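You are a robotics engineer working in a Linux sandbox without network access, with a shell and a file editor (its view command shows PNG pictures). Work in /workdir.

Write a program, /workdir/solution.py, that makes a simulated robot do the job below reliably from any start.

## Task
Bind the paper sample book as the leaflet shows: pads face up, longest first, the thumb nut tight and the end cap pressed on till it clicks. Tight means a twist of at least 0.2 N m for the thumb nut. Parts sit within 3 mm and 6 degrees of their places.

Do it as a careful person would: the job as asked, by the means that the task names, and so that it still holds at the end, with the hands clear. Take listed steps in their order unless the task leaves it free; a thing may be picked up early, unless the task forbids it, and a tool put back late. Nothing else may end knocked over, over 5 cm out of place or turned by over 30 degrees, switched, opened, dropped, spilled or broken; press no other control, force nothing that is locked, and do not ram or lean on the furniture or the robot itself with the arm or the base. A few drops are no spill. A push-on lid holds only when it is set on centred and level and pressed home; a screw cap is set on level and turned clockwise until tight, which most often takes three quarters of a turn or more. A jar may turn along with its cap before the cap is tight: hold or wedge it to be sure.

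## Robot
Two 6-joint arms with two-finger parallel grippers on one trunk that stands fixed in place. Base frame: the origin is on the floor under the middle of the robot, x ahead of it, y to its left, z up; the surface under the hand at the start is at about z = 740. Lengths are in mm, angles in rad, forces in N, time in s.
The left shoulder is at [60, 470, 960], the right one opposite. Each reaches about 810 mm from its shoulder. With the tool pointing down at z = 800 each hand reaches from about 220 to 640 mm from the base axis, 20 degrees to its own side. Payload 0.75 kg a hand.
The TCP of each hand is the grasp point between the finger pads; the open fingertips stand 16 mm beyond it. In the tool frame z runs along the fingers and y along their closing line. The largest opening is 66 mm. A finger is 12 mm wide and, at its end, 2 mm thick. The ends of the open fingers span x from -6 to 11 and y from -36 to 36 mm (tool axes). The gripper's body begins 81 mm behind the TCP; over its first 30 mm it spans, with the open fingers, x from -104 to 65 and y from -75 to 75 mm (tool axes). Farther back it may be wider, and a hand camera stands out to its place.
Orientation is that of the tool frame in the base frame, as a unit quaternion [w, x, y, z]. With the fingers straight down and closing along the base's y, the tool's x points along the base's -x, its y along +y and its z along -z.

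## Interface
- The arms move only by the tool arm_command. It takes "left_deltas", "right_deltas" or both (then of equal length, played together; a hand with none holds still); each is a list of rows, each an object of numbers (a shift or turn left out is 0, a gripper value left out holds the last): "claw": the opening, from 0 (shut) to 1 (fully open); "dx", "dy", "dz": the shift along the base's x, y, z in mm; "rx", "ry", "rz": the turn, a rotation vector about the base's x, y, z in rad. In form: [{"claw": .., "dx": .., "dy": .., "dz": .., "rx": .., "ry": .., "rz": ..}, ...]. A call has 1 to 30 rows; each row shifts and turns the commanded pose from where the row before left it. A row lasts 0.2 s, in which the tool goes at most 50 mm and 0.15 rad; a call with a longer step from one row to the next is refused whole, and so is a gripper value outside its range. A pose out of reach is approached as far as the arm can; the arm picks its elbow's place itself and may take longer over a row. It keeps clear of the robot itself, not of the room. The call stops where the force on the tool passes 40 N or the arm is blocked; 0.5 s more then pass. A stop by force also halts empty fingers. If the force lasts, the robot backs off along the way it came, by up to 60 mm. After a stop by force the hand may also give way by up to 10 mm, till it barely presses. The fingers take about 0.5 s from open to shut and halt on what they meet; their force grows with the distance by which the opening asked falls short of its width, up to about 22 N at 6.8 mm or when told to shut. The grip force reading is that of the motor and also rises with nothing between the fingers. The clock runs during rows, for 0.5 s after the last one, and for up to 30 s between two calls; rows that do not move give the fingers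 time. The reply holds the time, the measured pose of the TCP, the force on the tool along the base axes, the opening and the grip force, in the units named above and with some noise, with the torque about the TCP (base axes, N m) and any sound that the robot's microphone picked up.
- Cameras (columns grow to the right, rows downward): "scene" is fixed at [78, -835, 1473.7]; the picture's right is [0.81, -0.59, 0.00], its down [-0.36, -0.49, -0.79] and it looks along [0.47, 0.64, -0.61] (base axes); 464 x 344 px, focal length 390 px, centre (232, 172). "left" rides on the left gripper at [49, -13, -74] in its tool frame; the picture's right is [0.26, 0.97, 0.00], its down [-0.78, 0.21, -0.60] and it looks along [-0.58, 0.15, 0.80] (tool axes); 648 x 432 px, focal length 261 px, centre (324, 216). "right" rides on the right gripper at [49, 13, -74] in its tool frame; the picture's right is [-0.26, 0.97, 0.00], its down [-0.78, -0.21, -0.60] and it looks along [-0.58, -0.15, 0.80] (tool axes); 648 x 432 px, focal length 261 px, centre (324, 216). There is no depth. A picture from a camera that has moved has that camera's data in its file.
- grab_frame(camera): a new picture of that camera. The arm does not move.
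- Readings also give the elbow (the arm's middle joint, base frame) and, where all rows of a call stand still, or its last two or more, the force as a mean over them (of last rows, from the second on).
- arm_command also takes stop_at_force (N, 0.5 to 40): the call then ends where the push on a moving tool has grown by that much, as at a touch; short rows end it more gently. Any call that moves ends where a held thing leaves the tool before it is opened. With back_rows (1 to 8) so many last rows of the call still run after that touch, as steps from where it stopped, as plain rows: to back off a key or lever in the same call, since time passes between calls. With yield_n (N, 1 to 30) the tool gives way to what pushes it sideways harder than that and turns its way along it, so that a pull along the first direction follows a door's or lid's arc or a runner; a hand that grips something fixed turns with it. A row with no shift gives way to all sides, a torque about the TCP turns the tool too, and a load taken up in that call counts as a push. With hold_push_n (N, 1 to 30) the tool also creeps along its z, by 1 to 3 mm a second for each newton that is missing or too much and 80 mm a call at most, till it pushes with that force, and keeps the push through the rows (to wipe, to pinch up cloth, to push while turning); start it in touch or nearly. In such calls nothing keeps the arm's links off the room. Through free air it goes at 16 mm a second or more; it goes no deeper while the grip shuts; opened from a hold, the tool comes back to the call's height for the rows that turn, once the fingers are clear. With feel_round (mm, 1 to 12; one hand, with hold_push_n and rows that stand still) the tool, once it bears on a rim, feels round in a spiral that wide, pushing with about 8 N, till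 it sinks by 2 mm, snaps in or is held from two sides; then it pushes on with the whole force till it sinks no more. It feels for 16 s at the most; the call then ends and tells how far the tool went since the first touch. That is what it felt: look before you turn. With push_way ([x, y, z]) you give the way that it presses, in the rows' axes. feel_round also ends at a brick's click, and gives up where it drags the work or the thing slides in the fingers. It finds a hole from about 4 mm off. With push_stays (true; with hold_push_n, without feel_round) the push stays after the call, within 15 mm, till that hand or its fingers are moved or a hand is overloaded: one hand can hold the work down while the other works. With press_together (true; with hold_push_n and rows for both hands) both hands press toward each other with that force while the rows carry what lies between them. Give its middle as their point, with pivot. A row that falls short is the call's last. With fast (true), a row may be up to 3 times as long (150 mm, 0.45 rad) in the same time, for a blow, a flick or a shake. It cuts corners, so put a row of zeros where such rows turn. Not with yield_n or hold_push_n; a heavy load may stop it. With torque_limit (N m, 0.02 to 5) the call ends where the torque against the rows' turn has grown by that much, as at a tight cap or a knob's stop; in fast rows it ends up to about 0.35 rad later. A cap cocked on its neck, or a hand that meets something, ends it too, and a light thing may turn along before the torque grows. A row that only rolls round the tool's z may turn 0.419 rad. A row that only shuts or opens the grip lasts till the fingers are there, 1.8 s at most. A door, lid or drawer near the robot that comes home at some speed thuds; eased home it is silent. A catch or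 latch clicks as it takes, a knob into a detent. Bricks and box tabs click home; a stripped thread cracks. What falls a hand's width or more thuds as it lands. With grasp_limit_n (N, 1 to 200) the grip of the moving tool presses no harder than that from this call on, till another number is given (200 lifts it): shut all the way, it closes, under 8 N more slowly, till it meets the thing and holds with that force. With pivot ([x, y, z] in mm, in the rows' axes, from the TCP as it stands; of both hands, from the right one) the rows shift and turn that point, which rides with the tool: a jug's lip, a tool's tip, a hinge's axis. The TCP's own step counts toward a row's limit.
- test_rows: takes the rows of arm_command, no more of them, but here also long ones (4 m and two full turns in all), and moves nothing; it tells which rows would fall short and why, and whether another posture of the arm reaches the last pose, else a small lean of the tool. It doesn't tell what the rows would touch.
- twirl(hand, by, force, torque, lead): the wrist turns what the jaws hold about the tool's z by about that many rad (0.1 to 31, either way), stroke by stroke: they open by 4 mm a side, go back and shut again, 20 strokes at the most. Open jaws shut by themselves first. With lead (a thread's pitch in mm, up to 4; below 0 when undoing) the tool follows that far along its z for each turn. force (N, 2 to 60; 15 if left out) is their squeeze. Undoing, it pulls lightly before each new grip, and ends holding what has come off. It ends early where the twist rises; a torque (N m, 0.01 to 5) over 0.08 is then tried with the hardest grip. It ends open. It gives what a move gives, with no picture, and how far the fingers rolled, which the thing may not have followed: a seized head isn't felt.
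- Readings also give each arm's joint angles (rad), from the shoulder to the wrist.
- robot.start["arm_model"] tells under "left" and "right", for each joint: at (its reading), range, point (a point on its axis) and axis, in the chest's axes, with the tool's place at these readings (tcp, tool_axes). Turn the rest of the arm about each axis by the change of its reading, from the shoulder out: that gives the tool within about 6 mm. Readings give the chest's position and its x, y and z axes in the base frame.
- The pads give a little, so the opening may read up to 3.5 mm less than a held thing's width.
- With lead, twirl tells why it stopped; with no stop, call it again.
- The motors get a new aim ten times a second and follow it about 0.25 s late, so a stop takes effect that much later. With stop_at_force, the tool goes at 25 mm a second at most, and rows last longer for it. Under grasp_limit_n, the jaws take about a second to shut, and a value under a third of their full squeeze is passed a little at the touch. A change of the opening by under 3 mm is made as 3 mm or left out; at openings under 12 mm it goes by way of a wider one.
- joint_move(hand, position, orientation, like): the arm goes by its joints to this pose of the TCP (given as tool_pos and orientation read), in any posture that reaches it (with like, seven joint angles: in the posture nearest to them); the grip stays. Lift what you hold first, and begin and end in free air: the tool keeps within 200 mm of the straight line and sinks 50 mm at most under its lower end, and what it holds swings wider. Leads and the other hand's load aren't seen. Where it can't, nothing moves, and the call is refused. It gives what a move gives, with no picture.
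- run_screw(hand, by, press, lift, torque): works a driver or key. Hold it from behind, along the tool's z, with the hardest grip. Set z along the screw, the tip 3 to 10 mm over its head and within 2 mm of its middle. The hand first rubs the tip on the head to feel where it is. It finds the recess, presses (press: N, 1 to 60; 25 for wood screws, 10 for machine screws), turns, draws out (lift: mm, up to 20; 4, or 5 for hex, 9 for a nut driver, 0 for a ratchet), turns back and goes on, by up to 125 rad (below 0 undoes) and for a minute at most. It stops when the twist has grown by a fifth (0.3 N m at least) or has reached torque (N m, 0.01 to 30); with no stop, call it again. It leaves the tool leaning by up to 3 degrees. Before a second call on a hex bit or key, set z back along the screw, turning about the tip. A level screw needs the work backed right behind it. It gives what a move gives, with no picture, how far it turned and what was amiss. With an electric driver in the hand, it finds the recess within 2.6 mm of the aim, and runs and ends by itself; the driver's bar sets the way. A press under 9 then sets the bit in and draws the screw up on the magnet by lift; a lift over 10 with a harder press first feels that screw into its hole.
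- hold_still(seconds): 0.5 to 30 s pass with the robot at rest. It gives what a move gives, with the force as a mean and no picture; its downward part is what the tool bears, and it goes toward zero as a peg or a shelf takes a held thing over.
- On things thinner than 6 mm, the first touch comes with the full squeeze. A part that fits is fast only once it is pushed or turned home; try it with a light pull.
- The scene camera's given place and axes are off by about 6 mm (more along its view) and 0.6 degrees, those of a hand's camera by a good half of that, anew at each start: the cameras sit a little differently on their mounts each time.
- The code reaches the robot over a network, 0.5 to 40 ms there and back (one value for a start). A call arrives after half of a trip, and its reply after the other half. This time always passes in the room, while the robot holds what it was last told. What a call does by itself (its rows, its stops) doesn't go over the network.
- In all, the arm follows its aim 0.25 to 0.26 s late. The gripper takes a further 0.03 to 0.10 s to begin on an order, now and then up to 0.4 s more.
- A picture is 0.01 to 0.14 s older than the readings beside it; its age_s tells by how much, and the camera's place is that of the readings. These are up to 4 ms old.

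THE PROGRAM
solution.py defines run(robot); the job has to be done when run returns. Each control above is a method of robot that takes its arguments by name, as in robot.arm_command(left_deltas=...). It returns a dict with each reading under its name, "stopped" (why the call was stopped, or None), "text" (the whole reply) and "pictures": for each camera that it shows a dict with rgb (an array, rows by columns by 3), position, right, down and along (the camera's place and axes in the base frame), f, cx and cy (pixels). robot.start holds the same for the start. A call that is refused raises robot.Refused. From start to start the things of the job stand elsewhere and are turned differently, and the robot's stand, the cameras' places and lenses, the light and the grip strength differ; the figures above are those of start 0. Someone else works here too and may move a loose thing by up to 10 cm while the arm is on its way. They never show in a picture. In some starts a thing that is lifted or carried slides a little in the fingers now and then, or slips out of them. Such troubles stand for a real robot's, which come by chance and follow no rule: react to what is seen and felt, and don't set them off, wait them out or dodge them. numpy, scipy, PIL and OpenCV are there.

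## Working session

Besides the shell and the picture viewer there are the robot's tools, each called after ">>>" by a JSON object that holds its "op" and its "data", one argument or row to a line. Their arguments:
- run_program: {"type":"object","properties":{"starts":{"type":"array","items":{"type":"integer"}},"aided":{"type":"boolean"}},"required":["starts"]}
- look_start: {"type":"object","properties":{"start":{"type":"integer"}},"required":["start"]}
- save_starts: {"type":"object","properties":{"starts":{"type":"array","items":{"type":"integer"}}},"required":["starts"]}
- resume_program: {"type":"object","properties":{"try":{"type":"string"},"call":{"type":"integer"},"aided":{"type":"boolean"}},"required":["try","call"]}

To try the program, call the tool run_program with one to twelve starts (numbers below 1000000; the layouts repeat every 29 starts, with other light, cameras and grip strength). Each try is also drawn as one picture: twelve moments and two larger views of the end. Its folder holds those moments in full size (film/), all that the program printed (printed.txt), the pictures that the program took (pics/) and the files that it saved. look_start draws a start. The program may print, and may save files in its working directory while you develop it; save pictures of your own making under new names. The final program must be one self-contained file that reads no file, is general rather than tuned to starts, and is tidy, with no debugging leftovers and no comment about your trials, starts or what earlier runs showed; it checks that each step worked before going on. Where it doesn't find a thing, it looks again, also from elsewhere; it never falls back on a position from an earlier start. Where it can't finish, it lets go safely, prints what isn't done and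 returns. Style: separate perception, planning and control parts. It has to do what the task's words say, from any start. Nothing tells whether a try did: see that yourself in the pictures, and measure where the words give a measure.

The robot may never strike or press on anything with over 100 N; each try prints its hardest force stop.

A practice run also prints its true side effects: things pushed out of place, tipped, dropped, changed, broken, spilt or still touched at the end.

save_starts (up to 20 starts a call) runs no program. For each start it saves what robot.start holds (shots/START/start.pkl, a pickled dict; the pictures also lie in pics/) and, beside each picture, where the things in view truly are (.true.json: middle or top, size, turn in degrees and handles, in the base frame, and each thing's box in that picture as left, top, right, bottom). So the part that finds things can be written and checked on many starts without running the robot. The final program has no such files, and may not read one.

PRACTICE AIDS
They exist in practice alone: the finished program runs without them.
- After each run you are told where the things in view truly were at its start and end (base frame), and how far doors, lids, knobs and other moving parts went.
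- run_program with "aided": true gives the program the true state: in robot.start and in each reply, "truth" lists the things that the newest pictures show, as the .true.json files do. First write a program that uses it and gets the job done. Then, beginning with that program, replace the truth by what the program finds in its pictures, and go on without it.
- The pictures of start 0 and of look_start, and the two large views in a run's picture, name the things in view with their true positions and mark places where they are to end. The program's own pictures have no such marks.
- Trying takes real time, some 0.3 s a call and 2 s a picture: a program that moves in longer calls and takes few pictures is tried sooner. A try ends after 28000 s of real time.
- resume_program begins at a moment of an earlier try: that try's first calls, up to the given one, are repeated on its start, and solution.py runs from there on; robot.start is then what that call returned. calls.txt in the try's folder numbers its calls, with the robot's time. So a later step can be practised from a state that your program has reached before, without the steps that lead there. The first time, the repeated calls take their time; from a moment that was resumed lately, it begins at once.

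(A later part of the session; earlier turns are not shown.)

>>> {"op": "run_program", "data": {
  "starts": [3,6,0,17],
  "aided": true
}}

```text
start 3: the program ran to its end; ended at 395 s after 364 calls; force stops 1, the hardest at 40 N; side effects: none; picture: runs/023_start3/film.png
truly, at the start (base frame, mm): sample book stand middle [565.0, -16.0, 797.0], turned -178.0 degrees; white sample pad middle [471.0, 169.0, 755.0], turned -69.0 degrees; pink sample pad middle [657.0, -236.0, 755.0], turned -107.0 degrees; yellow sample pad middle [492.0, -199.0, 755.0], turned -101.0 degrees; blue sample pad middle [552.0, 195.0, 755.0], turned -74.0 degrees; green sample pad middle [390.0, 142.0, 755.0], turned -69.0 degrees; orange sample pad middle [574.0, -217.0, 755.0], turned -107.0 degrees; purple sample pad middle [420.0, 453.0, 755.0], turned -117.0 degrees; cream sample pad middle [553.0, -411.0, 755.0], turned -85.0 degrees; red sample pad middle [569.0, 371.0, 755.0], turned -116.0 degrees; cover board middle [494.0, 412.0, 754.0], turned -116.0 degrees; clamp plate middle [334.0, -486.0, 743.0], turned 75.0 degrees; thumb nut middle [328.0, 5.0, 747.0], turned 41.0 degrees; end cap middle [576.0, 49.0, 748.0], turned -115.0 degrees; slat rest middle [574.0, -217.0, 746.0], turned -103.0 degrees; slat rest middle [471.0, 169.0, 746.0], turned -72.0 degrees
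truly, at the end (base frame, mm): sample book stand middle [400.0, -64.0, 797.0], turned 174.0 degrees; white sample pad middle [392.0, -23.0, 756.0], turned 5.0 degrees; pink sample pad middle [657.0, -236.0, 755.0], turned -107.0 degrees; yellow sample pad middle [492.0, -199.0, 755.0], turned -101.0 degrees; blue sample pad middle [552.0, 195.0, 755.0], turned -74.0 degrees; green sample pad middle [390.0, 142.0, 755.0], turned -69.0 degrees; orange sample pad middle [574.0, -217.0, 755.0], turned -107.0 degrees; purple sample pad middle [420.0, 453.0, 755.0], turned -117.0 degrees; cream sample pad middle [553.0, -411.0, 755.0], turned -85.0 degrees; red sample pad middle [569.0, 371.0, 755.0], turned -116.0 degrees; cover board middle [494.0, 412.0, 754.0], turned -116.0 degrees; clamp plate middle [334.0, -486.0, 743.0], turned 75.0 degrees; thumb nut middle [326.0, 7.0, 747.0], turned 25.0 degrees; end cap middle [576.0, 49.0, 748.0], turned -115.0 degrees; slat rest middle [494.0, 412.0, 746.0], turned -119.0 degrees; slat rest middle [637.0, -401.0, 746.0], turned -83.0 degrees
Stopped, because the white pad is nowhere to be seen. Not done: white pad, pink pad, yellow pad, blue pad, green pad, orange pad, purple pad, cream pad, red pad, cover board, clamp plate, thumb nut, end cap.
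cpu 38

start 6: the program ran to its end; ended at 809 s after 705 calls; force stops 0; side effects: none; picture: runs/023_start6/film.png
truly, at the start (base frame, mm): sample book stand middle [562.0, 43.0, 797.0], turned 1.0 degrees; white sample pad middle [595.0, 197.0, 755.0], turned -85.0 degrees; pink sample pad middle [609.0, -182.0, 755.0], turned -80.0 degrees; yellow sample pad middle [444.0, -223.0, 755.0], turned -74.0 degrees; blue sample pad middle [680.0, 201.0, 755.0], turned -90.0 degrees; green sample pad middle [510.0, 193.0, 755.0], turned -85.0 degrees; orange sample pad middle [526.0, -203.0, 755.0], turned -80.0 degrees; purple sample pad middle [483.0, 398.0, 755.0], turned -102.0 degrees; cream sample pad middle [515.0, -444.0, 755.0], turned -73.0 degrees; red sample pad middle [647.0, 356.0, 755.0], turned -101.0 degrees; cover board middle [565.0, 377.0, 754.0], turned -101.0 degrees; clamp plate middle [634.0, -442.0, 750.0], turned -163.0 degrees; thumb nut middle [456.0, -44.0, 747.0], turned -64.0 degrees; end cap middle [395.0, 8.0, 748.0], turned -32.0 degrees; slat rest middle [526.0, -203.0, 746.0], turned -76.0 degrees
truly, at the end (base frame, mm): sample book stand middle [510.0, 63.0, 797.0], turned 0.0 degrees; white sample pad middle [509.0, 63.0, 757.0], turned 0.0 degrees; pink sample pad middle [504.0, 63.0, 764.0], turned 0.0 degrees; yellow sample pad middle [498.0, 63.0, 771.0], turned 0.0 degrees; blue sample pad middle [493.0, 64.0, 778.0], turned 0.0 degrees; green sample pad middle [488.0, 63.0, 785.0], turned -1.0 degrees; orange sample pad middle [482.0, 63.0, 792.0], turned -1.0 degrees; purple sample pad middle [477.0, 63.0, 799.0], turned -1.0 degrees; cream sample pad middle [472.0, 63.0, 806.0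], turned 0.0 degrees; red sample pad middle [466.0, 63.0, 813.0], turned 0.0 degrees; cover board middle [461.0, 63.0, 819.0], turned 0.0 degrees; clamp plate middle [634.0, -443.0, 750.0], turned -163.0 degrees; thumb nut middle [456.0, -44.0, 747.0], turned -64.0 degrees; slat rest middle [573.0, 376.0, 746.0], turned -104.0 degrees; slat rest middle [595.0, -416.0, 746.0], turned -71.0 degrees
Stopped, because the clamp plate would not go on. Not done: clamp plate, thumb nut, end cap.
cpu 46

start 0: the program ran to its end; ended at 640 s after 557 calls; force stops 0; side effects: none; picture: runs/023_start0/film.png
truly, at the start (base frame, mm): sample book stand middle [445.0, -105.0, 797.0], turned 80.0 degrees; white sample pad middle [470.0, 132.0, 755.0], turned -74.0 degrees; pink sample pad middle [675.0, -292.0, 755.0], turned -92.0 degrees; yellow sample pad middle [506.0, -299.0, 755.0], turned -86.0 degrees; blue sample pad middle [553.0, 151.0, 755.0], turned -79.0 degrees; green sample pad middle [387.0, 113.0, 755.0], turned -74.0 degrees; orange sample pad middle [590.0, -295.0, 755.0], turned -92.0 degrees; purple sample pad middle [582.0, 341.0, 755.0], turned -96.0 degrees; cream sample pad middle [457.0, -491.0, 755.0], turned -93.0 degrees; red sample pad middle [751.0, 317.0, 755.0], turned -95.0 degrees; cover board middle [666.0, 329.0, 754.0], turned -95.0 degrees; clamp plate middle [548.0, -567.0, 743.0], turned -32.0 degrees; thumb nut middle [603.0, -182.0, 747.0], turned 75.0 degrees; end cap middle [425.0, -283.0, 748.0], turned -155.0 degrees; slat rest middle [470.0, 132.0, 746.0], turned -77.0 degrees
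truly, at the end (base frame, mm): sample book stand middle [445.0, -105.0, 797.0], turned 80.0 degrees; white sample pad middle [446.0, -105.0, 757.0], turned 80.0 degrees; pink sample pad middle [445.0, -112.0, 764.0], turned 80.0 degrees; yellow sample pad middle [444.0, -116.0, 771.0], turned 80.0 degrees; blue sample pad middle [442.0, -122.0, 778.0], turned 80.0 degrees; green sample pad middle [441.0, -128.0, 785.0], turned 80.0 degrees; orange sample pad middle [440.0, -132.0, 792.0], turned 80.0 degrees; purple sample pad middle [439.0, -138.0, 799.0], turned 80.0 degrees; cream sample pad middle [438.0, -144.0, 806.0], turned 79.0 degrees; red sample pad middle [648.0, 324.0, 755.0], turned -95.0 degrees; cover board middle [599.0, 330.0, 754.0], turned -95.0 degrees; clamp plate middle [548.0, -567.0, 743.0], turned -32.0 degrees; thumb nut middle [603.0, -182.0, 747.0], turned 75.0 degrees; slat rest middle [541.0, -493.0, 746.0], turned -91.0 degrees
Stopped, because the red pad would not go on. Not done: red pad, cover board, clamp plate, thumb nut, end cap.
cpu 40

start 17: the program ran to its end; ended at 624 s after 554 calls; force stops 0; side effects: none; picture: runs/023_start17/film.png
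truly, at the start (base frame, mm): sample book stand middle [572.0, -164.0, 797.0], turned -6.0 degrees; white sample pad middle [502.0, 45.0, 755.0], turned -84.0 degrees; pink sample pad middle [672.0, -395.0, 755.0], turned -94.0 degrees; yellow sample pad middle [502.0, -395.0, 755.0], turned -88.0 degrees; blue sample pad middle [586.0, 50.0, 755.0], turned -89.0 degrees; green sample pad middle [417.0, 40.0, 755.0], turned -84.0 degrees; orange sample pad middle [587.0, -395.0, 755.0], turned -94.0 degrees; purple sample pad middle [411.0, 212.0, 755.0], turned -88.0 degrees; cream sample pad middle [571.0, -551.0, 755.0], turned -89.0 degrees; red sample pad middle [581.0, 212.0, 755.0], turned -87.0 degrees; cover board middle [496.0, 212.0, 754.0], turned -87.0 degrees; clamp plate middle [329.0, -308.0, 743.0], turned 178.0 degrees; thumb nut middle [445.0, -121.0, 747.0], turned 174.0 degrees; end cap middle [367.0, -443.0, 748.0], turned -78.0 degrees; slat rest middle [502.0, 45.0, 746.0], turned -87.0 degrees; slat rest middle [496.0, 212.0, 746.0], turned -90.0 degrees
truly, at the end (base frame, mm): sample book stand middle [571.0, -164.0, 797.0], turned -5.0 degrees; white sample pad middle [572.0, -164.0, 757.0], turned -5.0 degrees; pink sample pad middle [567.0, -163.0, 764.0], turned -5.0 degrees; yellow sample pad middle [560.0, -164.0, 771.0], turned -6.0 degrees; blue sample pad middle [555.0, -163.0, 778.0], turned -5.0 degrees; green sample pad middle [550.0, -162.0, 785.0], turned -5.0 degrees; orange sample pad middle [544.0, -161.0, 792.0], turned -5.0 degrees; purple sample pad middle [538.0, -162.0, 799.0], turned -5.0 degrees; cream sample pad middle [533.0, -161.0, 806.0], turned -6.0 degrees; red sample pad middle [528.0, -160.0,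 813.0], turned -6.0 degrees; cover board middle [253.0, -139.0, 742.0], turned -46.0 degrees; clamp plate middle [329.0, -308.0, 743.0], turned 178.0 degrees; thumb nut middle [445.0, -121.0, 747.0], turned 174.0 degrees; end cap middle [367.0, -443.0, 748.0], turned -78.0 degrees; slat rest middle [587.0, -395.0, 746.0], turned -90.0 degrees; green quoin middle [555.0, 690.0, 750.0], turned -95.0 degrees
Stopped, because the right arm's way is blocked. Not done: cover board, clamp plate, thumb nut, end cap.
cpu 36
```

```bash
cd /workdir/dev; python3 sm.py 023; cat > nn.sh <<'E'
#!/bin/bash
# nn.sh run from to [grep -v pattern]
awk -v a=$2 -v b=$3 '{n=substr($2,2)+0} (n>=a && n<=b)' /workdir/runs/$1/notes.txt | grep -v -E "${4:-XXXX}" | sed 's/  */ /g; s/^ *[0-9.]* //' | cut -c1-170
E
chmod +x nn.sh; ./nn.sh 023_start3 35 125 "observe|inspect"
```

```text
023_start0 637.1 BAD red[ 501.9 -125.4  -58.5]y-175.0t0.0 cover[504.3 -76.1 -65.5]y-175.0t0.0 clamp[-380.9 -181.7  -82. ]y68.0t0.0 ... Stopped, because the red pad would not go on. Not done: red pad, cover board, clamp plate, thumb nut, end cap. | cpu 40
     pin#95:pull; pin#121:slid8mm3deg; gre#244: stopped in row 5 (left hand): the held thing left the tool; the commanded po; gre#244:recover; gre#272:pick3; red#399:pull; red#409:T cover[666. 329. 754. -95.   0.]->[590. 335. 754. -95.   0.]; red#447:pick3; red#460:pick4; red#473:pick5; red#486:pick6; red#499:pick7; red#512:pick8; red#525:pick9; red#537:pick10; red#550:pick11
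023_start3 393.5 BAD white[ 12.4 -39.9  -1.5]y-169.0t18.0 pink[-267.9  144.2   -9.5]y79.0t0.0 yellow[-94.4 124.6 -16.5]y85.0t0.0 ...  the white pad is nowhere to be seen. Not done: white pad, pink pad, yellow pad, blue pad, green pad, orange pad, purple pad, cream pad, red pad, cover board, clamp plate, thumb nut, end cap. | cpu 38
     whi#51:drag_stand; whi#56:T stand[ 566.  -14.  797. -177.    0.]->[ 414.  -47.  797. -176.    0.]; whi#68:drag_stand; whi#75: stopped in row 5 (right hand): the held thing left the tool; the commanded p; whi#86:drag_stand; whi#92:T stand[ 409.  -51.  797. -178.    0.]->[397. -59. 797. 179.   0.]; whi#104:drag_stand; whi#159:miss95; whi#159:feel_round; whi#161:miss95; whi#172:miss95; whi#172:feel_round; whi#174:miss95; whi#200:slid1mm13deg; whi#201: stopped in row 7 (right hand): the force on the tool passed its limit at 40 ; whi#213:check_seatF; whi#222:sweep; whi#269:sweep; whi#316:sweep
023_start6 806.8 BAD clamp[ 180.2 -506.   -75. ]y17.0t30.0 thumb[  16.2 -107.   -88. ]y0t0.0 end[ -44.8  -55.  -105. ]y0t0.0 Stopped, because the clamp plate would not go on. Not done: clamp plate, thumb nut, end cap. | cpu 46
     whi#49:T stand[562.  43. 797.   1.   0.]->[535.  53. 797.   0.   0.]; whi#50:T stand[535.  53. 797.   0.   0.]->[510.  63. 797.   0.   0.]; whi#51:drag_stand; whi#88:miss95; whi#88:feel_round; pin#108:slid5mm4deg; yel#193:miss95; yel#193:feel_round; blu#202:pull; blu#216:pull; blu#242:slid5mm1deg; blu#272:miss95; blu#272:feel_round; gre#304:miss95; gre#304:feel_round; pur#388:aimF; pur#388:set_aside; pur#420:miss68; red#491:T cover[ 565.  377.  754. -101.    0.]->[ 573.  376.  754. -101.    0.]; cla#580:pick3; cla#593:pick4; cla#606:pick5; cla#619:pick6; cla#632:pick7; cla#645:pick8; cla#658:pick9; cla#671:pick10; cla#684:pick11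; cla#697:pick12
023_start17 622.0 BAD cover[-269.8   -2.8  -77.5]y-41.0t0.0 clamp[-172.3 -164.5  -82. ]y3.0t0.0 thumb[-59.1  31.9 -88. ]y0t0.0 ... Stopped, because the right arm's way is blocked. Not done: cover board, clamp plate, thumb nut, end cap. | cpu 36
     pin#96:pull; ora#310:slid1mm5deg; ora#316:miss95; ora#316:feel_round; ora#318:slid3mm22deg; ora#318:miss95; pur#377:miss95; pur#377:feel_round; red#434:slid5mm0deg; cov#512:pick3; cov#529:pick4
#47 checkpoint white
#47 > bind white
#51 > drag_stand L (608.0,-4.5,792.5 y152.3 s45.8) [-170. -45.55 0. ] (470.4,-73.1,754.0 y141.3 s0.0)
#54 < move L (608.0,-4.5,792.5 y152.3 s45.8) [-0.8 1.14 -6.21 0.44 0.7 0.12] [-17.80 18.70 6.50]
#55 T stand [ 565. -16. 797. -178. 0.] -> [ 566. -14. 797. -177. 0.]
#55 < set_opening L 0.00 5.80
#56 T stand [ 566. -14. 797. -177. 0.] -> [ 414. -47. 797. -176. 0.]
#56 < move L (435.8,-50.9,786.2 y151.9 s45.0) [16.6 11.14 1.4 0.08 -0.71 1.27] [17.20 -10.30 -6.00]
#58 < move L (406.9,-34.4,815.8 y151.6 s44.8) [-1.38 0.99 -7.32 0.24 0.2 -0.34] [7.20 -13.30 -9.20]
#68 > drag_stand R (465.9,-49.1,793.4 y-85.8 s34.4) [-34.64 -20. 0. ] (458.5,-63.5,754.0 y174.2 s0.0)
#73 < move R (465.9,-49.1,793.4 y-85.8 s34.4) [-0.63 -1.99 -3.94 -0.51 0.1 -0.06] [-12.20 -10.80 4.30]
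#74 < set_opening R 0.00 5.10
#75 ! arm_command stopped in row 5 (right hand): the held thing left the tool; the commanded pose is now the measured one
#75 T stand [ 414. -47. 797. -176. 0.] -> [ 410. -50. 797. -178. 0.]
#75 < move R (431.0,-70.9,789.5 y-86.0 s33.9) [ 9.22 5.54 -2.54 -0.08 0.15 -0.06] [3.10 2.70 -0.80]
#78 < move R (442.2,-90.4,824.2 y-86.1 s33.9) [ 0.68 1.33 -1.48 0.17 0.22 0.12] [12.80 9.50 -8.20]
#86 > drag_stand R (452.1,-59.9,793.4 y-87.9 s34.4) [-23.18 -6.21 0. ] (456.6,-58.0,754.0 y179.2 s0.0)
#90 < move R (452.1,-59.9,793.4 y-87.9 s34.4) [-0.52 0.04 0.02 0.14 -0.02 0.18] [-12.20 -9.70 4.70]
#91 < set_opening R 0.00 5.60
#92 T stand [ 409. -51. 797. -178. 0.] -> [397. -59. 797. 179. 0.]
#92 < move R (429.4,-66.1,793.5 y-88.1 s34.5) [10.35 -5.06 -0.19 -0.08 -0.4 -1.41] [21.00 9.30 -8.30]
#94 < move R (432.8,-91.2,830.5 y-88.1 s34.4) [ 1. 0.2 -0.88 -0.06 -0.15 -0.28] [11.70 9.50 -7.80]
#104 > drag_stand R (467.8,-68.3,790.8 y103.4 s22.9) [-8. 0. 0.] (458.8,-64.2,754.0 y178.3 s0.0)
#107 < move R (467.8,-68.3,790.8 y103.4 s22.9) [ 0.38 0.09 -0.45 -0.12 -0.01 -0.15] [-15.00 -12.60 5.00]
#108 < set_opening R 0.00 5.60
#109 < move R (460.3,-67.5,790.2 y103.3 s23.0) [ 6.76 -1.24 -0.37 0.3 -0.55 -0.77] [24.70 15.90 -6.30]
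#111 < move R (470.6,-86.1,831.3 y102.8 s23.1) [-0.25 0.65 -5.09 -0. 0.29 -0.02] [16.20 12.60 -5.80]
#117 > approach L white route[left c16.4 x62 lean23 turn180 w48 (249.0,-107.4,740.0 y-60.0 s0.0)]
#120 < approach route[left c14.5 x62 lean23 turn180 w48 (249.0,-107.4,740.0 y-60.0 s0.0)]
#120 > pick L white x62 lean23 turn180 w48
#121 < move L (466.6,179.8,780.1 y-69.0 s23.0) [-0.24 1.7 1.42 0.29 -0.66 0.18] [-9.60 6.60 5.40]
#122 < move L (467.6,177.3,773.7 y-69.0 s23.0) [ 0.35 0.8 -1.06 0.01 0.01 0.27] [-11.30 8.10 3.40]
#123 < move L (468.6,174.7,767.3 y-69.0 s23.0) [ 1.76 0.52 0.16 0.01 -0.25 0.1 ] [-11.00 6.80 4.50]
#124 T white [471. 169. 755. -69. 0.] -> [473. 169. 756. -69. 0.]
#124 < set_opening L 0.00 46.80
#125 T white [473. 169. 756. -69. 0.] -> [472. 170. 786. -69. 0.]
#125 < move L (470.1,174.5,802.6 y-69.0 s23.1) [-1.12 1.64 -3.71 0.4 0.28 0.04] [-1.20 0.00 -8.70]
```

```bash
cd /workdir/dev && ./nn.sh 023_start3 142 222 "XX"
```

```text
#143 < observe r white sh1.00 sc1.00 sp0.09 mk1.00 (248.4,-106.9,740.0 y-59.8 s0.0)
#143 < inspect pic
#143 < approach route[right c0.9 x11 lean23 turn-0 w48 ]
#143 > pick R white x11 lean23 turn-0 w48
#144 < move R (256.5,-120.7,768.0 y120.2 s22.9) [ 0.73 0.84 2.36 0.45 -0.31 0. ] [-4.80 -8.60 4.60]
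#145 < move R (255.1,-118.4,761.6 y120.2 s22.9) [ 0.8 1.25 -0.12 0.02 -0.2 -0.18] [-6.60 -9.50 3.90]
#146 < move R (253.7,-116.0,755.1 y120.2 s22.9) [ 0.54 0.04 0.74 -0.03 0.18 -0.26] [-4.30 -7.60 8.50]
#147 < set_opening R 0.00 47.10
#148 T white [ 287. -162. 744. -59. 0.] -> [ 288. -161. 780. -60. 0.]
#148 < move R (254.5,-114.1,790.8 y120.2 s23.2) [ 0.56 0.62 1.05 -0.07 -0.13 -0.19] [-0.30 0.90 -9.10]
#149 grip True [-1.09 -0.04 0.01 0.03 -0.02 0.08] tip [2.05 0.04 2.48]
#149 < pick True
#149 > aim R
#150 T white [ 288. -161. 780. -60. 0.] -> [ 288. -160. 828. -59. 0.]
#151 T white [ 288. -160. 828. -59. 0.] -> [364. -29. 855. 178. 3.]
#153 grip True [-0.17 0.06 0.01 0.04 0.06 0.04] tip [ 2.22 -0.02 2.48]
#153 < observe r stand sh0.37 sc0.94 sp0.04 mk0.85 (463.7,-64.0,753.9 y178.3 s0.0)
#153 < aim True
#154 T stand [396. -59. 797. 178. 0.] -> [399. -59. 797. 177. 0.]
#154 T white [364. -29. 856. 178. 3.] -> [383. -50. 857. 179. 1.]
#154 < move R (453.9,-62.8,877.7 y-2.3 s23.6) [-13.77 9.11 -8.15 -0.05 1.56 0.48] [5.30 21.70 -2.50]
#155 T white [383. -50. 857. 179. 1.] -> [401. -61. 864. 178. 1.]
#155 < move R (453.9,-62.8,877.7 y-2.3 s23.6) [ 3.7 -3.67 1.02 -0.15 -0.2 -0.38] [9.80 15.10 -3.70]
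#156 T white [401. -61. 864. 178. 1.] -> [398. -58. 860. 179. 1.]
#156 < move R (453.9,-62.8,877.7 y-2.3 s23.6) [ 0.74 -0.15 -3.03 -0.17 -0.1 0.18] [-0.60 -0.40 3.40]
#157 turn [0. 0. 0. 5.1 4. 0.2] err [-0. 1.4 -1.7 -2.8 -0.5 -0.1] [ 0.65 0.12 -0.03]
#157 < line_up [ -1.19 -0.77 104.56 -0.4 0.39 0.06]
#158 T white [397. -58. 860. 178. 1.] -> [398. -58. 857. 178. 1.]
#158 turn [ 0. 15.6 0. 0. 0. 0. ] err [ 0.3 -9.6 -2.3 -3.4 -0.8 0.2] [1.36 1.08 6.58]
#159 grip True [-0.05 0.07 -0.09 0.01 0.05 -0.05] tip [ 2.27 -0.09 2.57]
#159 < observe r stand sh0.27 sc0.94 sp0.12 mk0.00 (464.3,-64.3,753.9 y177.6 s0.0)
#159 < reached 95.50 False [ -1. -1.13 101.91 -0.23 0.44 0.8 ]
#159 > feel_round
#160 ! arm_command the right tool went since the first touch: [2.1, -7.0, -27.8] stopped in row 3 (right hand): it sank and bears again, or is held from two sides; the co
#160 T stand [400. -59. 797. 177. 0.] -> [399. -61. 797. 176. 0.]
#160 T white [398. -58. 857. 178. 1.] -> [400. -65. 834. 178. 4.]
#161 grip True [ 0.25 0.06 -0.2 -0.02 -3.38 -0.18] tip [ 2.18 -0.15 2.64]
#161 < observe r stand sh0.15 sc0.93 sp0.07 mk0.38 (464.9,-65.1,754.0 y176.1 s0.0)
#161 < reached 95.50 False [-2.29 5.5 71.49 1.41 -5.27 1.94]
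#163 T white [399. -66. 834. 178. 4.] -> [399. -65. 883. 178. 4.]
#163 < move R (457.0,-69.9,890.0 y-1.4 s21.2) [-0.46 0.46 0.44 0.06 -0.07 0.24] [0.80 -1.10 -8.00]
#163 > aim R
#164 T white [399. -65. 883. 178. 4.] -> [368. -26. 877. 176. 1.]
#166 grip True [ 0.19 -0.02 0.02 0.02 -0.06 0.06] tip [ 1.99 -0.13 2.62]
#166 < observe r stand sh0.32 sc0.60 sp0.14 mk0.39 (463.7,-64.1,754.0 y175.8 s0.0)
#166 < aim True
#167 T white [368. -26. 876. 176. 1.] -> [400. -57. 866. 176. 2.]
#167 < move R (453.3,-62.2,877.4 y-4.6 s27.0) [ 1.87 -1.48 2.02 -0.03 -0.13 -0.02] [12.20 18.90 -2.70]
#168 T white [400. -57. 866. 176. 2.] -> [398. -55. 866. 176. 2.]
#168 turn [ 0. 0. 0. 13.8 -2.9 -4.2] err [-0.3 -0.1 -0.1 -0.2 -3.9 -0.7] [0.46 0.6 0.25]
#169 turn [0. 0. 0. 1.2 3.8 0.1] err [ 0.1 0.1 -0. -0.6 -3.8 -0.2] [0.34 0.69 0.15]
#170 turn [0. 0. 0. 0.4 3.9 0.3] err [ 0.2 0. -0.1 -0.6 -2.3 4.3] [0.2 0.49 0.17]
#170 < line_up [ -1.11 -1.85 109.31 -1.3 0.04 -0.14]
#171 T white [398. -55. 866. 176. 2.] -> [398. -56. 857. 176. 1.]
#171 turn [ 0. 23.8 0. 0. 0. 0. ] err [-0.1 -5.7 -4.7 -4.7 5. 2.7] [1.4 0.11 5.08]
#172 grip True [ 0.03 0.01 -0.04 -0.02 -0.03 -0.03] tip [ 1.97 -0.13 2.66]
#172 < observe r stand sh0.22 sc1.00 sp0.13 mk0.00 (464.4,-67.8,754.0 y175.8 s0.0)
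#172 < reached 95.50 False [ -0.27 -3.47 100.52 -0.66 -0.09 -0.51]
#172 > feel_round
#173 ! arm_command the right tool went since the first touch: [2.3, -11.1, -82.0]
#173 T stand [399. -61. 797. 176. 0.] -> [400. -64. 797. 173. 0.]
#173 T white [398. -56. 857. 176. 1.] -> [399. -65. 779. 173. 3.]
#174 grip True [-0.25 0.02 -0.01 -0.04 0.03 0.02] tip [ 2.21 -0.16 2.68]
#174 < reached 95.50 False [-1.93 8.2 17.19 0.88 -4.01 -2.6 ]
#176 T white [399. -65. 779. 173. 3.] -> [398. -65. 882. 174. 3.]
#176 < move R (455.6,-74.5,890.0 y-6.4 s22.6) [-1.2 0.13 1. -0.02 0.24 0.12] [-1.30 -1.90 -7.80]
#176 > aim R
#177 T white [398. -65. 882. 174. 3.] -> [368. -27. 887. 176. 1.]
#179 grip True [ 0.24 -0.03 -0.03 0.01 0.05 -0.01] tip [ 1.97 -0.12 2.7 ]
#179 < observe r stand sh0.33 sc0.97 sp0.07 mk1.00 (326.1,-48.1,754.0 y-8.6 s0.1)
#180 REFUSED joint_move it found no way there; nothing moved
#181 T white [368. -26. 887. 176. 2.] -> [408. -14. 882. 79. 21.]
#182 T white [408. -14. 882. 79. 21.] -> [424. -93. 907. -8. 1.]
#183 T white [424. -93. 907. -8. 1.] -> [423. -92. 890. -9. 2.]
#185 grip True [-0.11 0.01 -0.02 0.02 0.06 -0.03] tip [ 2.07 -0.13 2.72]
#185 > inspect R stand
#186 T white [423. -92. 889. -9. 2.] -> [415. -90. 915. -30. 9.]
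#188 < observe r stand sh0.34 sc0.58 sp0.13 mk0.00 (328.9,-52.0,754.0 y-7.6 s0.1)
#188 < inspect pic
#189 T white [415. -90. 915. -30. 9.] -> [417. -83. 876. -8. 1.]
#191 grip True [-0.05 -0.01 -0.03 -0. 0.04 0. ] tip [ 2.12 -0.12 2.75]
#191 < observe r stand sh0.29 sc0.67 sp0.12 mk0.17 (329.3,-51.5,754.0 y-7.4 s0.1)
#191 < aim True
#192 T white [417. -83. 876. -8. 1.] -> [402. -58. 863. -7. 1.]
#192 < move R (341.5,-52.0,877.5 y172.9 s25.9) [-0.24 -0.76 -1.4 -0.34 0.03 -0.16] [-11.30 -12.20 1.10]
#193 turn [ 0. 0. 0. 1.9 -2.3 -4.4] err [-0.2 -0.3 -0.1 -0.2 -5.1 2.5] [ 0.79 0.7 -0.1 ]
#194 T white [403. -57. 863. -7. 1.] -> [401. -58. 863. -7. 0.]
#194 turn [ 0. 0. 0. 0.6 5.3 -2.7] err [ 0.1 0.8 -2.2 -1.3 7.6 -0.9] [-0.54 -0.93 0.41]
#195 turn [ 0. 0. 0. 1.1 -5.6 1.8] err [-0.4 -0.2 -1. 0.1 1.7 3.8] [ 0.14 -0.18 0.46]
#195 < line_up [ 1.03 0.99 107.43 0.53 -0.48 -0.19]
#196 T white [402. -58. 864. -7. 1.] -> [401. -59. 854. -7. 3.]
#196 turn [ 0. 23.2 0. 0. 0. 0. ] err [ 0.6 0.7 -3.4 -2.1 0.2 -3.3] [0.49 0.4 0.34]
#197 grip True [ 0.32 -0.13 -0.03 0.15 -2.19 0.03] tip [1.91 0.02 2.71]
#197 < reached 95.50 True [ 0.38 -0.66 95.92 -0.27 -2.1 0.1 ]
#197 > thread R
#198 T white [401. -59. 854. -7. 3.] -> [402. -58. 846. -7. 10.]
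#198 < move R (340.8,-52.8,846.1 y172.5 s28.6) [ 2.02 0.09 1.7 0.08 -0.2 -0.06] [-13.00 -13.30 3.00]
#199 T white [402. -58. 846. -7. 10.] -> [399. -57. 841. -7. 14.]
#199 < move R (340.8,-52.8,837.1 y172.5 s28.6) [ 0.05 1.06 1.09 0.28 -0.25 0.14] [5.40 4.50 5.50]
#200 grip True [ 1.2 0.12 -0.99 -0.25 -13.29 -0.39] tip [ 1.55 -0.11 3.43]
#200 < reached 68.00 True [ 1.21 1.23 68.04 0.07 -13.52 -0.27]
#201 ! arm_command stopped in row 7 (right hand): the force on the tool passed its limit at 40 N (the readings are from after the stop); the commanded pose is now the mea
#201 T white [399. -57. 841. -7. 14.] -> [403. -48. 842. -9. 13.]
#201 < move R (343.0,-53.3,775.3 y173.0 s41.9) [ 2.81 11.49 64.77 0.58 -9.03 -1.39] [16.50 19.10 2.90]
#201 < thread True
#202 T white [403. -48. 842. -9. 13.] -> [392. -23. 756. 5. 18.]
#202 T thumb [328. 5. 747. 41. 0.] -> [326. 7. 747. 25. 0.]
#204 < move R (344.7,-42.7,890.0 y172.9 s33.3) [ 1.04 0.34 0.02 0.05 -0.23 0.07] [-1.70 -2.10 -7.60]
#204 > check_seat R white
#213 < check_seat False
#213 > inspect R white
#222 > sweep [white] 0.00
```

View /workdir/runs/023_start3/film.png

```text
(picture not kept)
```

```bash
cd /workdir/dev && ./nn.sh 023_start17 478 554 "inspect|observe" | head -70; echo; ./nn.sh 023_start6 548 582 "inspect" | head -50
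```

```text
#478 T cover [497. 211. 755. -87. 0.] -> [495. 213. 787. -87. 0.]
#478 < move L (503.6,224.7,801.2 y-86.9 s22.9) [-1.35 1.01 -2.79 0.32 0.21 -0.1 ] [-3.00 1.30 -8.20]
#479 grip True [ 0.86 0.03 -0.18 -0.04 -0.06 0.01] tip [20.66 -0.03 1.21]
#479 < pick True
#479 > put_down L (313.8,-61.5,740.0 y-30.0 s0.0)
#480 T cover [495. 213. 787. -87. 0.] -> [496. 213. 825. -87. 1.]
#481 REFUSED joint_move it found no way there; nothing moved
#482 T cover [496. 213. 825. -87. 1.] -> [430. 77. 794. 121. 33.]
#483 T cover [430. 77. 794. 121. 33.] -> [322. -72. 806. -30. 2.]
#484 T cover [322. -72. 806. -30. 2.] -> [323. -75. 778. -30. 0.]
#486 grip True [ 0.07 0.03 -0.23 -0.02 0.07 -0.05] tip [20.6 -0.05 1.47]
#487 T cover [323. -75. 777. -30. 0.] -> [323. -74. 753. -30. 0.]
#487 < move L (324.4,-67.7,764.8 y-30.0 s22.9) [-0.17 0.91 -0.69 0.19 0.07 -0.05] [2.50 -5.50 5.40]
#488 T cover [323. -74. 753. -30. 0.] -> [323. -73. 746. -30. 0.]
#488 < move L (324.4,-67.7,755.1 y-30.0 s22.9) [-0.42 1.19 1.51 0.36 0.18 0.09] [-6.90 18.90 5.90]
#489 T cover [323. -73. 746. -30. 0.] -> [323. -74. 742. -30. 0.]
#490 < move L (308.5,-58.2,798.0 y-30.0 s22.4) [-1.83 1.06 -2.03 0.16 0.16 0.08] [7.60 -20.20 -7.40]
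#491 > approach R cover route[right c1.4 x3 lean-11 turn-0 w48 ]
#493 T cover [322. -74. 742. -30. 0.] -> [ 253. -139. 742. -46. 0.]
#497 < approach route[right c-0.7 x3 lean-11 turn-0 w48 ]
#497 > pick R cover x3 lean-11 turn-0 w48
#498 < move R (245.6,-121.4,771.0 y134.0 s11.5) [-1.29 6.32 27.08 1.16 -0.59 0.38] [0.80 2.50 6.50]
#499 < move R (246.6,-122.4,764.1 y134.0 s11.5) [-3.32 2.51 34.18 -0.08 -0.32 -0.02] [0.00 -0.50 4.80]
#500 < move R (246.6,-122.4,764.1 y134.0 s11.5) [-3.02 2.02 34.26 -0.06 -0.4 -0.11] [0.00 3.10 6.30]
#501 < move R (246.6,-122.4,764.1 y134.0 s11.5) [-2.14 -1.06 33.34 -0.29 -0.51 -0.17] [0.10 2.10 4.80]
#502 < move R (247.6,-123.4,757.3 y134.0 s11.5) [ 0.55 2.02 36.02 0.23 -0.71 -0.23] [-0.40 -3.10 5.70]
#503 turn [ 0. 15.2 0. 0. 0. 0. ] err [ 9.8 -48.3 -10.5 3.4 85.5 -7.1] [-3.23 -3.17 22.87]
#504 < move R (241.3,-117.0,801.4 y134.0 s11.5) [-1.86 -1.42 25.29 -1.59 -0.22 -0.11] [-1.90 -5.60 -1.70]
#504 < pick False
#504 > approach R cover route[right c1.3 x3 lean-11 turn-0 w48 ]
#508 REFUSED joint_move it found no way there; nothing moved
#512 < approach route[right c-0.7 x3 lean-11 turn-0 w48 ]
#512 > pick R cover x3 lean-11 turn-0 w48
#513 < move R (245.7,-121.2,771.0 y134.0 s11.5) [ 3.46 -8.5 -3.77 -1.38 -0.06 -0.83] [2.10 4.10 6.10]
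#514 < move R (246.6,-122.2,764.2 y134.0 s11.5) [ 3.93 -9.9 -0.52 -1.82 0.15 -0.97] [-2.70 -10.20 5.30]
#515 < move R (246.6,-122.2,764.2 y134.0 s11.5) [ 6.21 -0.64 14.56 0.44 -0.68 -0.84] [0.80 -0.60 -7.60]
#516 < move R (246.6,-122.2,764.2 y134.0 s11.5) [ 4.26 -5.83 2.36 -0.79 -0. -0.71] [1.00 2.60 4.70]
#517 < move R (247.6,-123.2,757.3 y134.0 s11.5) [ 4.94 -6.44 7.05 -1.08 -0.25 -1.03] [-1.80 -4.20 4.80]
#518 turn [ 0. 15.4 0. 0. 0. 0. ] err [-15.4 -13.8 0.6 -8.8 28.2 4.3] [ 6.22 -6.36 6.23]
#519 < move R (241.4,-116.8,801.4 y134.0 s11.5) [ 7.39 -6.12 5.11 -1.15 0.01 -1.07] [0.20 -2.30 -9.20]
#519 < pick False
#519 > approach R cover route[right c1.3 x3 lean-11 turn-0 w48 ]
#523 REFUSED joint_move it found no way there; nothing moved
#525 REFUSED joint_move it found no way there; nothing moved
#529 < approach route[right c-0.7 x3 lean-11 turn-0 w48 ]
#529 > pick R cover x3 lean-11 turn-0 w48
#530 < move R (245.7,-121.3,771.0 y134.0 s11.4) [ 2.28 2.11 16.53 0.08 -0.34 0.28] [4.30 -4.00 -4.00]
#531 < move R (246.7,-122.3,764.1 y134.0 s11.4) [ 2.31 5.43 23.97 0.62 -0.54 0.11] [4.70 5.80 1.30]
#532 < move R (246.7,-122.3,764.1 y134.0 s11.4) [ 1.88 5.8 27.98 1.01 -0.63 -0.61] [2.00 2.70 3.40]
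#533 < move R (246.7,-122.3,764.1 y134.0 s11.4) [ 1.62 6.27 29.46 1.14 -0.74 -0.34] [0.30 0.90 4.90]
#534 < move R (247.7,-123.3,757.3 y134.0 s11.4) [ 1.83 3.62 27.92 1.28 -0.66 -0.58] [0.40 4.20 5.80]
#535 turn [ 0. 15.1 0. 0. 0. 0. ] err [ 1.8 -35.7 -3.8 6.6 45.6 -11.1] [-0.7 -1.02 15.58]
#536 < move R (241.5,-116.8,801.4 y134.0 s11.4) [ 3.16 8.87 29.27 1.34 -0.65 -0.25] [0.70 -2.60 -7.70]
#536 < pick False
#536 > approach R cover route[right c1.3 x3 lean-11 turn-0 w48 ]
#540 REFUSED joint_move it found no way there; nothing moved
#542 REFUSED joint_move it found no way there; nothing moved
#543 REFUSED joint_move it found no way there; nothing moved
#544 < move R (248.2,-136.5,819.5 y126.1 s6.1) [ 0.88 2.1 -54.44 0.32 -0.36 0.1 ] [-0.10 2.50 5.60]
#545 REFUSED joint_move it found no way there; nothing moved
#546 REFUSED joint_move it found no way there; nothing moved
#547 REFUSED joint_move it found no way there; nothing moved
#548 < move R (249.1,-134.4,815.0 y126.1 s6.0) [ 0.36 0.65 -50.25 0.26 -0.11 -0.18] [1.00 3.10 5.10]
#549 REFUSED joint_move it found no way there; nothing moved
#550 REFUSED joint_move it found no way there; nothing moved
#551 REFUSED joint_move it found no way there; nothing moved
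#552 < move R (249.4,-133.7,814.8 y125.9 s5.9) [ -0.02 -0.27 -50.14 -0.07 0.01 0.01] [0.50 2.50 4.80]
#552 > withdraw
#553 < move R (249.4,-134.0,890.0 y125.9 s5.9) [ -0.05 -0.04 -125.69 -0.03 0.02 -0. ] [1.50 1.60 5.50]

#549 < observe r clamp sh1.00 sc1.00 sp0.02 mk1.00 (649.5,-442.5,745.2 y-162.7 s30.9)
#552 < observe r clamp sh1.00 sc0.90 sp0.06 mk1.00 (649.4,-442.5,745.0 y-162.7 s30.8)
#552 < approach route[right c9.8 x22 lean23 turn-0 w26 (301.0,-59.9,740.0 y-60.0 s0.0)]
#552 > pick R clamp x22 lean23 turn-0 w26
#554 < move R (628.1,-464.2,769.5 y5.2 s37.1) [-3.12 -0.04 -1.86 -0.34 0.27 -0.03] [-19.40 4.00 6.00]
#555 < move R (629.6,-460.3,763.9 y5.2 s37.1) [-0.36 -2.87 0.18 -0.06 0.22 -0.27] [-20.20 2.70 6.20]
#556 < move R (629.6,-460.3,763.9 y5.2 s37.1) [ 0.28 -2.51 0.15 -0.06 -0.14 -0.1 ] [4.60 -3.90 6.10]
#557 < move R (629.6,-460.3,763.9 y5.2 s37.1) [ 0.44 -2.29 0.31 0.09 0.02 -0.39] [-8.60 -2.80 6.10]
#558 < move R (631.1,-456.3,758.4 y5.2 s37.1) [ 1.34 -1.8 5.59 0.18 -0.32 -0.24] [-24.20 -0.70 14.30]
#559 turn [0. 9.8 0. 0. 0. 0. ] err [-0.5 -7.8 -3.8 1.8 2.2 4.5] [ 2.53 -0.4 5.79]
#560 < move R (621.3,-481.6,794.3 y5.2 s37.1) [ 1.76 3.67 0.03 0.07 -0.01 0.27] [20.70 -3.90 -7.00]
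#560 < pick False
#560 > approach R clamp route[right c11.8 x22 lean23 turn-0 w26 (301.0,-59.9,740.0 y-60.0 s0.0)]
#564 < observe r clamp sh1.00 sc0.98 sp0.04 mk1.00 (649.5,-442.2,745.5 y-162.5 s29.7)
#567 < observe r clamp sh1.00 sc0.97 sp0.07 mk1.00 (649.3,-442.5,745.1 y-162.5 s29.5)
#567 < approach route[right c9.6 x22 lean23 turn-0 w26 (301.0,-59.9,740.0 y-60.0 s0.0)]
#567 > pick R clamp x22 lean23 turn-0 w26
#569 < move R (627.9,-463.6,770.0 y5.8 s35.9) [-1.43 3. -2.92 0.27 0.4 0.24] [-18.10 3.00 5.30]
#570 < move R (629.4,-459.8,764.3 y5.8 s35.9) [ 0.4 1.38 -0.34 0.24 0.24 0.3 ] [-21.00 2.40 7.10]
#571 < move R (631.0,-456.0,758.6 y5.8 s35.9) [ 1.16 -1.69 5.14 0.05 -0.36 0.1 ] [-7.80 -1.00 9.70]
#572 turn [0. 9.1 0. 0. 0. 0. ] err [-0.1 -8.3 -0.3 0.5 -1.4 -3.1] [ 1.97 -0.48 4.79]
#573 < move R (621.1,-480.5,795.1 y5.8 s35.9) [ 0.05 -0.71 0.32 -0.06 -0.39 0.16] [21.00 -3.90 -7.80]
#573 < pick False
#573 > approach R clamp route[right c11.6 x22 lean23 turn-0 w26 (301.0,-59.9,740.0 y-60.0 s0.0)]
#577 < observe r clamp sh1.00 sc1.00 sp0.04 mk1.00 (649.5,-442.1,745.5 y-162.7 s30.1)
#580 < observe r clamp sh1.00 sc0.93 sp0.07 mk1.00 (649.3,-442.3,745.0 y-162.7 s29.8)
#580 < approach route[right c9.7 x22 lean23 turn-0 w26 (301.0,-59.9,740.0 y-60.0 s0.0)]
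#580 > pick R clamp x22 lean23 turn-0 w26
#582 < move R (627.7,-463.6,769.7 y5.5 s36.4) [ 0.87 0.26 -2.36 -0.19 -0.13 0.29] [-19.40 4.30 4.80]
```

```bash
cd /workdir/dev && ./nn.sh 023_start0 399 450 "inspect" | head -70; echo; ./nn.sh 023_start6 380 392; ./nn.sh 023_start17 308 328
```

```text
#399 < observe r stand sh0.75 sc1.00 sp0.03 mk0.82 (439.6,-167.5,753.9 y79.7 s0.0)
#399 < on_stand cream [-0.58 0.55 49.61 -0.16 -0.33 -0.35]
#399 < check_seat True
#399 checkpoint red
#399 > bind red
#399 > pull red
#404 < observe l red sh1.00 sc0.98 sp0.01 mk1.00 (760.4,354.1,752.0 y-95.0 s0.0)
#407 < move L (754.0,329.1,784.1 y167.7 s40.1) [-1.12 -0.27 -1.84 -0.07 0.13 0.03] [-26.20 5.80 6.60]
#408 < move L (754.0,329.1,773.6 y167.7 s40.1) [ 1.71 0.26 2.62 0.06 -0.41 -0.04] [-29.00 5.80 6.50]
#409 T red [752. 317. 755. -95. 0.] -> [637. 327. 755. -95. 0.]
#409 T cover [666. 329. 754. -95. 0.] -> [590. 335. 754. -95. 0.]
#409 < move L (636.4,339.3,773.6 y167.7 s40.1) [ 2.94 0.29 3.18 -0.09 -0.4 -0.1 ] [16.70 -4.90 -7.50]
#410 < move L (639.4,339.6,806.7 y167.6 s40.5) [-0.36 0.2 -2.58 0.1 0.44 0.07] [8.70 -1.60 -9.20]
#414 < observe l red sh1.00 sc0.73 sp0.01 mk1.00 (646.2,363.9,752.0 y-95.0 s0.0)
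#414 > approach L red route[left c36.0 x-4 lean-34 turn-0 w48 (332.0,-22.0,740.0 y-90.0 s0.0)]
#417 < observe l red sh1.00 sc1.00 sp0.01 mk1.00 (645.8,363.8,752.0 y-95.0 s0.0)
#417 < observe l cover sh0.81 sc1.00 sp0.03 mk1.00 (597.4,367.0,752.0 y-94.9 s0.0)
#421 < observe l red sh1.00 sc1.00 sp0.01 mk1.00 (645.8,363.9,752.0 y-95.0 s0.0)
#421 < approach route[left c35.3 x-4 lean-34 turn-0 w48 (332.0,-22.0,740.0 y-90.0 s0.0)]
#421 > pick L red x-4 lean-34 turn-0 w48
#422 < move L (646.8,375.4,781.3 y85.0 s34.4) [-1.54 0.38 -3.03 0.25 0.32 -0.15] [-15.50 1.20 5.00]
#423 < move L (646.4,371.5,775.5 y85.0 s34.4) [ 0.6 0.45 -0.82 0.19 -0.14 0. ] [-17.60 1.10 4.50]
#424 < move L (646.1,367.6,769.7 y85.0 s34.4) [ 1.77 4.4 4.22 -0.15 -0.13 0.65] [9.30 3.60 8.80]
#425 turn [0. 7.3 0. 0. 0. 0. ] err [ 0.3 -7.3 0.2 -1.8 0.2 -1.6] [ 1.35 -0.09 4.37]
#426 < move L (648.3,392.9,806.9 y85.0 s34.4) [-1.41 1.13 -5.62 0.15 0.31 0.31] [-5.00 -0.50 -6.90]
#426 < pick False
#426 > approach L red route[left c36.3 x-0 lean-23 turn-0 w48 (332.0,-22.0,740.0 y-90.0 s0.0)]
#430 < observe l red sh1.00 sc1.00 sp0.01 mk1.00 (646.4,363.2,752.0 y-95.1 s0.0)
#430 < observe l cover sh0.84 sc1.00 sp0.03 mk1.00 (598.0,366.4,751.9 y-95.0 s0.0)
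#434 < observe l red sh1.00 sc1.00 sp0.01 mk1.00 (646.2,363.5,752.0 y-95.1 s0.0)
#434 < approach route[left c34.1 x-0 lean-23 turn-0 w48 (332.0,-22.0,740.0 y-90.0 s0.0)]
#434 > pick L red x-0 lean-23 turn-0 w48
#435 < move L (646.7,369.3,782.8 y84.9 s22.9) [-1.49 0.97 -3.23 0.1 0.59 -0.02] [-19.50 0.60 5.10]
#436 < move L (646.5,366.5,776.3 y84.9 s22.9) [-1.56 -0.33 -2.3 0.21 0.56 -0.14] [-17.30 2.20 4.60]
#437 < move L (646.2,363.8,769.9 y84.9 s22.9) [-0.44 2.1 3.81 0.17 0.34 -0.03] [-21.10 3.30 9.90]
#438 turn [0. 6.5 0. 0. 0. 0. ] err [-0.1 -6. -0.2 -0.5 -1.6 -1.7] [ 1.49 -0.21 3.62]
#439 < move L (647.8,381.3,811.3 y84.9 s22.9) [ 0.26 0.81 -4.48 0.25 0.32 -0.09] [14.60 -1.10 -7.00]
#439 < pick False
#439 > approach L red route[left c36.1 x-0 lean-23 turn-0 w48 (332.0,-22.0,740.0 y-90.0 s0.0)]
#443 < observe l red sh1.00 sc1.00 sp0.01 mk1.00 (647.7,363.0,752.0 y-95.1 s0.0)
#443 < observe l cover sh0.84 sc1.00 sp0.06 mk1.00 (598.4,366.1,751.9 y-95.0 s0.0)
#447 < observe l red sh1.00 sc1.00 sp0.01 mk1.00 (647.0,363.4,752.0 y-95.2 s0.0)
#447 < approach route[left c33.9 x-0 lean-23 turn-0 w48 (332.0,-22.0,740.0 y-90.0 s0.0)]
#447 > pick L red x-0 lean-23 turn-0 w48
#448 < move L (647.5,369.2,782.8 y84.8 s22.9) [-2.6 1.1 -3.7 0.32 0.71 0.1 ] [-18.30 1.80 4.30]
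#449 < move L (647.2,366.5,776.3 y84.8 s22.9) [ 0.23 0.75 -0.69 0.23 -0.02 -0.14] [-28.60 2.70 4.90]
#450 < move L (647.0,363.8,769.9 y84.8 s22.9) [ 2.1 3.21 4.64 0.15 -0.47 0.15] [-2.30 1.40 9.10]

#380 REFUSED joint_move it found no way there; nothing moved
#381 REFUSED joint_move it found no way there; nothing moved
#382 T purple [512. 39. 874. 179. 1.] -> [ 499. 40. 859. -136. 15.]
#383 T purple [ 499. 40. 859. -136. 15.] -> [496. 50. 871. -87. 21.]
#384 REFUSED joint_move it found no way there; nothing moved
#385 T purple [496. 50. 871. -87. 21.] -> [493. 73. 882. -41. 16.]
#386 T purple [493. 73. 882. -41. 16.] -> [477. 107. 898. 0. 1.]
#387 T purple [477. 107. 898. 0. 1.] -> [475. 108. 881. 0. 1.]
#388 grip True [ 0.08 -0.04 -0.1 0.01 -0.04 0.04] tip [1.38 0.01 0.24]
#388 < observe l stand sh0.16 sc1.00 sp0.01 mk0.67 (441.4,62.5,753.9 y0.0 s0.0)
#388 < aim False
#388 > set_aside L
#388 > put_down L (374.5,248.0,740.0 y-120.0 s0.0)
#389 T purple [475. 108. 881. 0. 1.] -> [ 356. 216. 879. -120. 0.]
#390 T purple [ 356. 216. 879. -120. 0.] -> [ 356. 216. 779. -120. 0.]
#392 grip True [ 0.14 0. -0.08 0. -0. 0.05] tip [1.24 0.01 0.33]
#308 T orange [ 585. -395. 788. -93. 0.] -> [ 561. -183. 874. -6. 5.]
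#310 grip True [-0.68 0.04 0.92 -0.02 5.49 -0.44] tip [ 4.78 -0.12 -3.93]
#310 < observe r stand sh0.42 sc1.00 sp0.04 mk0.83 (511.0,-153.7,753.6 y-5.4 s0.0)
#310 < aim True
#311 T orange [ 562. -183. 875. -6. 5.] -> [ 546. -159. 864. -5. 2.]
#311 < move R (517.9,-153.4,873.4 y174.5 s5.8) [-0.49 1.57 -1.44 -0.19 0.13 0.32] [21.60 16.00 -0.90]
#312 turn [ 0. 0. 0. -7.5 3.7 7.1] err [-0.1 -2.2 4.5 5.6 -3.8 -2.3] [-0.84 0.67 -0.18]
#313 turn [ 0. 0. 0. -5.5 -1.1 2.6] err [-0.1 0. -0.1 5.5 1. -2.6] [-0.75 0.69 -0.08]
#314 T orange [ 545. -160. 863. -6. 2.] -> [ 546. -162. 864. -6. 2.]
#314 turn [ 0. 0. 0. -5.3 -0.9 2.5] err [-0.5 0.1 -0.1 -2.6 1.2 6.7] [ 0.29 -0.79 -0.02]
#314 < line_up [ 1.29 0.06 106.43 -0.08 -0.78 -0.39]
#315 T orange [ 546. -162. 864. -6. 2.] -> [ 546. -163. 859. -6. 2.]
#315 turn [ 0. 19.7 0. 0. 0. 0. ] err [ -0.1 -10.7 -2.6 -0.8 1.4 -0.6] [1.25 0.64 6.74]
#316 grip True [-0.22 -0.02 -0.02 -0. -0.05 -0.02] tip [ 5. -0.1 -3.91]
#316 < observe r stand sh0.34 sc1.00 sp0.02 mk0.71 (511.0,-153.7,753.6 y-5.4 s0.0)
#316 < reached 95.50 False [ 0.84 -0.36 102.2 -0.48 -0.51 -0.36]
#316 > feel_round
#317 ! arm_command the right tool went since the first touch: [7.3, -0.5, -5.9]
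#317 T orange [ 546. -163. 859. -6. 2.] -> [ 551. -163. 840. -7. 20.]
#318 grip True [-0.5 0. 2.63 -0.06 21.67 -0.34] tip [ 7.53 -0.06 -4.06]
#318 < observe r stand sh0.47 sc1.00 sp0.04 mk0.68 (511.3,-154.0,753.6 y-5.4 s0.0)
#318 < reached 95.50 False [ 7.64 0.05 98.82 -0.44 20.69 -1.07]
#320 T orange [ 552. -163. 840. -7. 20.] -> [ 551. -164. 869. -7. 21.]
#320 < move R (525.4,-155.2,890.0 y173.9 s6.1) [-0.1 -0.25 0.25 -0.07 0.1 0.15] [-1.40 -1.10 -8.50]
#320 > aim R
#321 T orange [ 551. -164. 869. -7. 21.] -> [ 576. -199. 882. -6. 0.]
#323 grip True [-0.02 0. 0.02 -0.01 0.02 -0.02] tip [ 7.55 -0.06 -4.07]
#323 < observe r stand sh0.45 sc1.00 sp0.06 mk0.83 (510.8,-153.8,753.6 y-5.4 s0.0)
#323 < aim True
#324 T orange [ 576. -199. 882. -6. 0.] -> [ 545. -162. 863. -6. 1.]
#324 < move R (514.6,-153.1,872.5 y174.6 s27.4) [-0.55 -0.65 -1.31 -0.22 0.21 -0.17] [2.10 1.80 4.90]
#325 turn [ 0. 0. 0. -0.6 -3.5 -1.4] err [-1.1 0.4 -0.2 0.9 -0.3 -5.3] [ 0.27 -0.35 -0.22]
#325 < line_up [ 1.18 0.61 106.65 0.37 -0.46 0.19]
#326 T orange [ 546. -161. 864. -5. 1.] -> [ 545. -162. 854. -5. 0.]
#326 turn [ 0. 20.3 0. 0. 0. 0. ] err [-0.2 -4.1 0.4 0.5 0.6 -0.7] [0.14 0.02 2.07]
#327 grip True [ 0.02 0. -0.02 0.01 -0.02 -0.02] tip [ 7.53 -0.06 -4.05]
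#327 < observe r stand sh0.20 sc1.00 sp0.11 mk0.69 (511.2,-154.1,753.6 y-5.6 s0.0)
#327 < reached 95.50 True [-0.66 -0.51 97.56 -0.36 0.22 0.32]
#327 > thread R
#328 T orange [ 545. -162. 854. -5. 0.] -> [ 545. -163. 835. -6. 0.]
#328 < move R (514.0,-154.4,841.6 y174.8 s26.8) [-0.04 -0.14 1.12 -0.16 -0.14 -0.08] [2.10 1.40 5.10]
```

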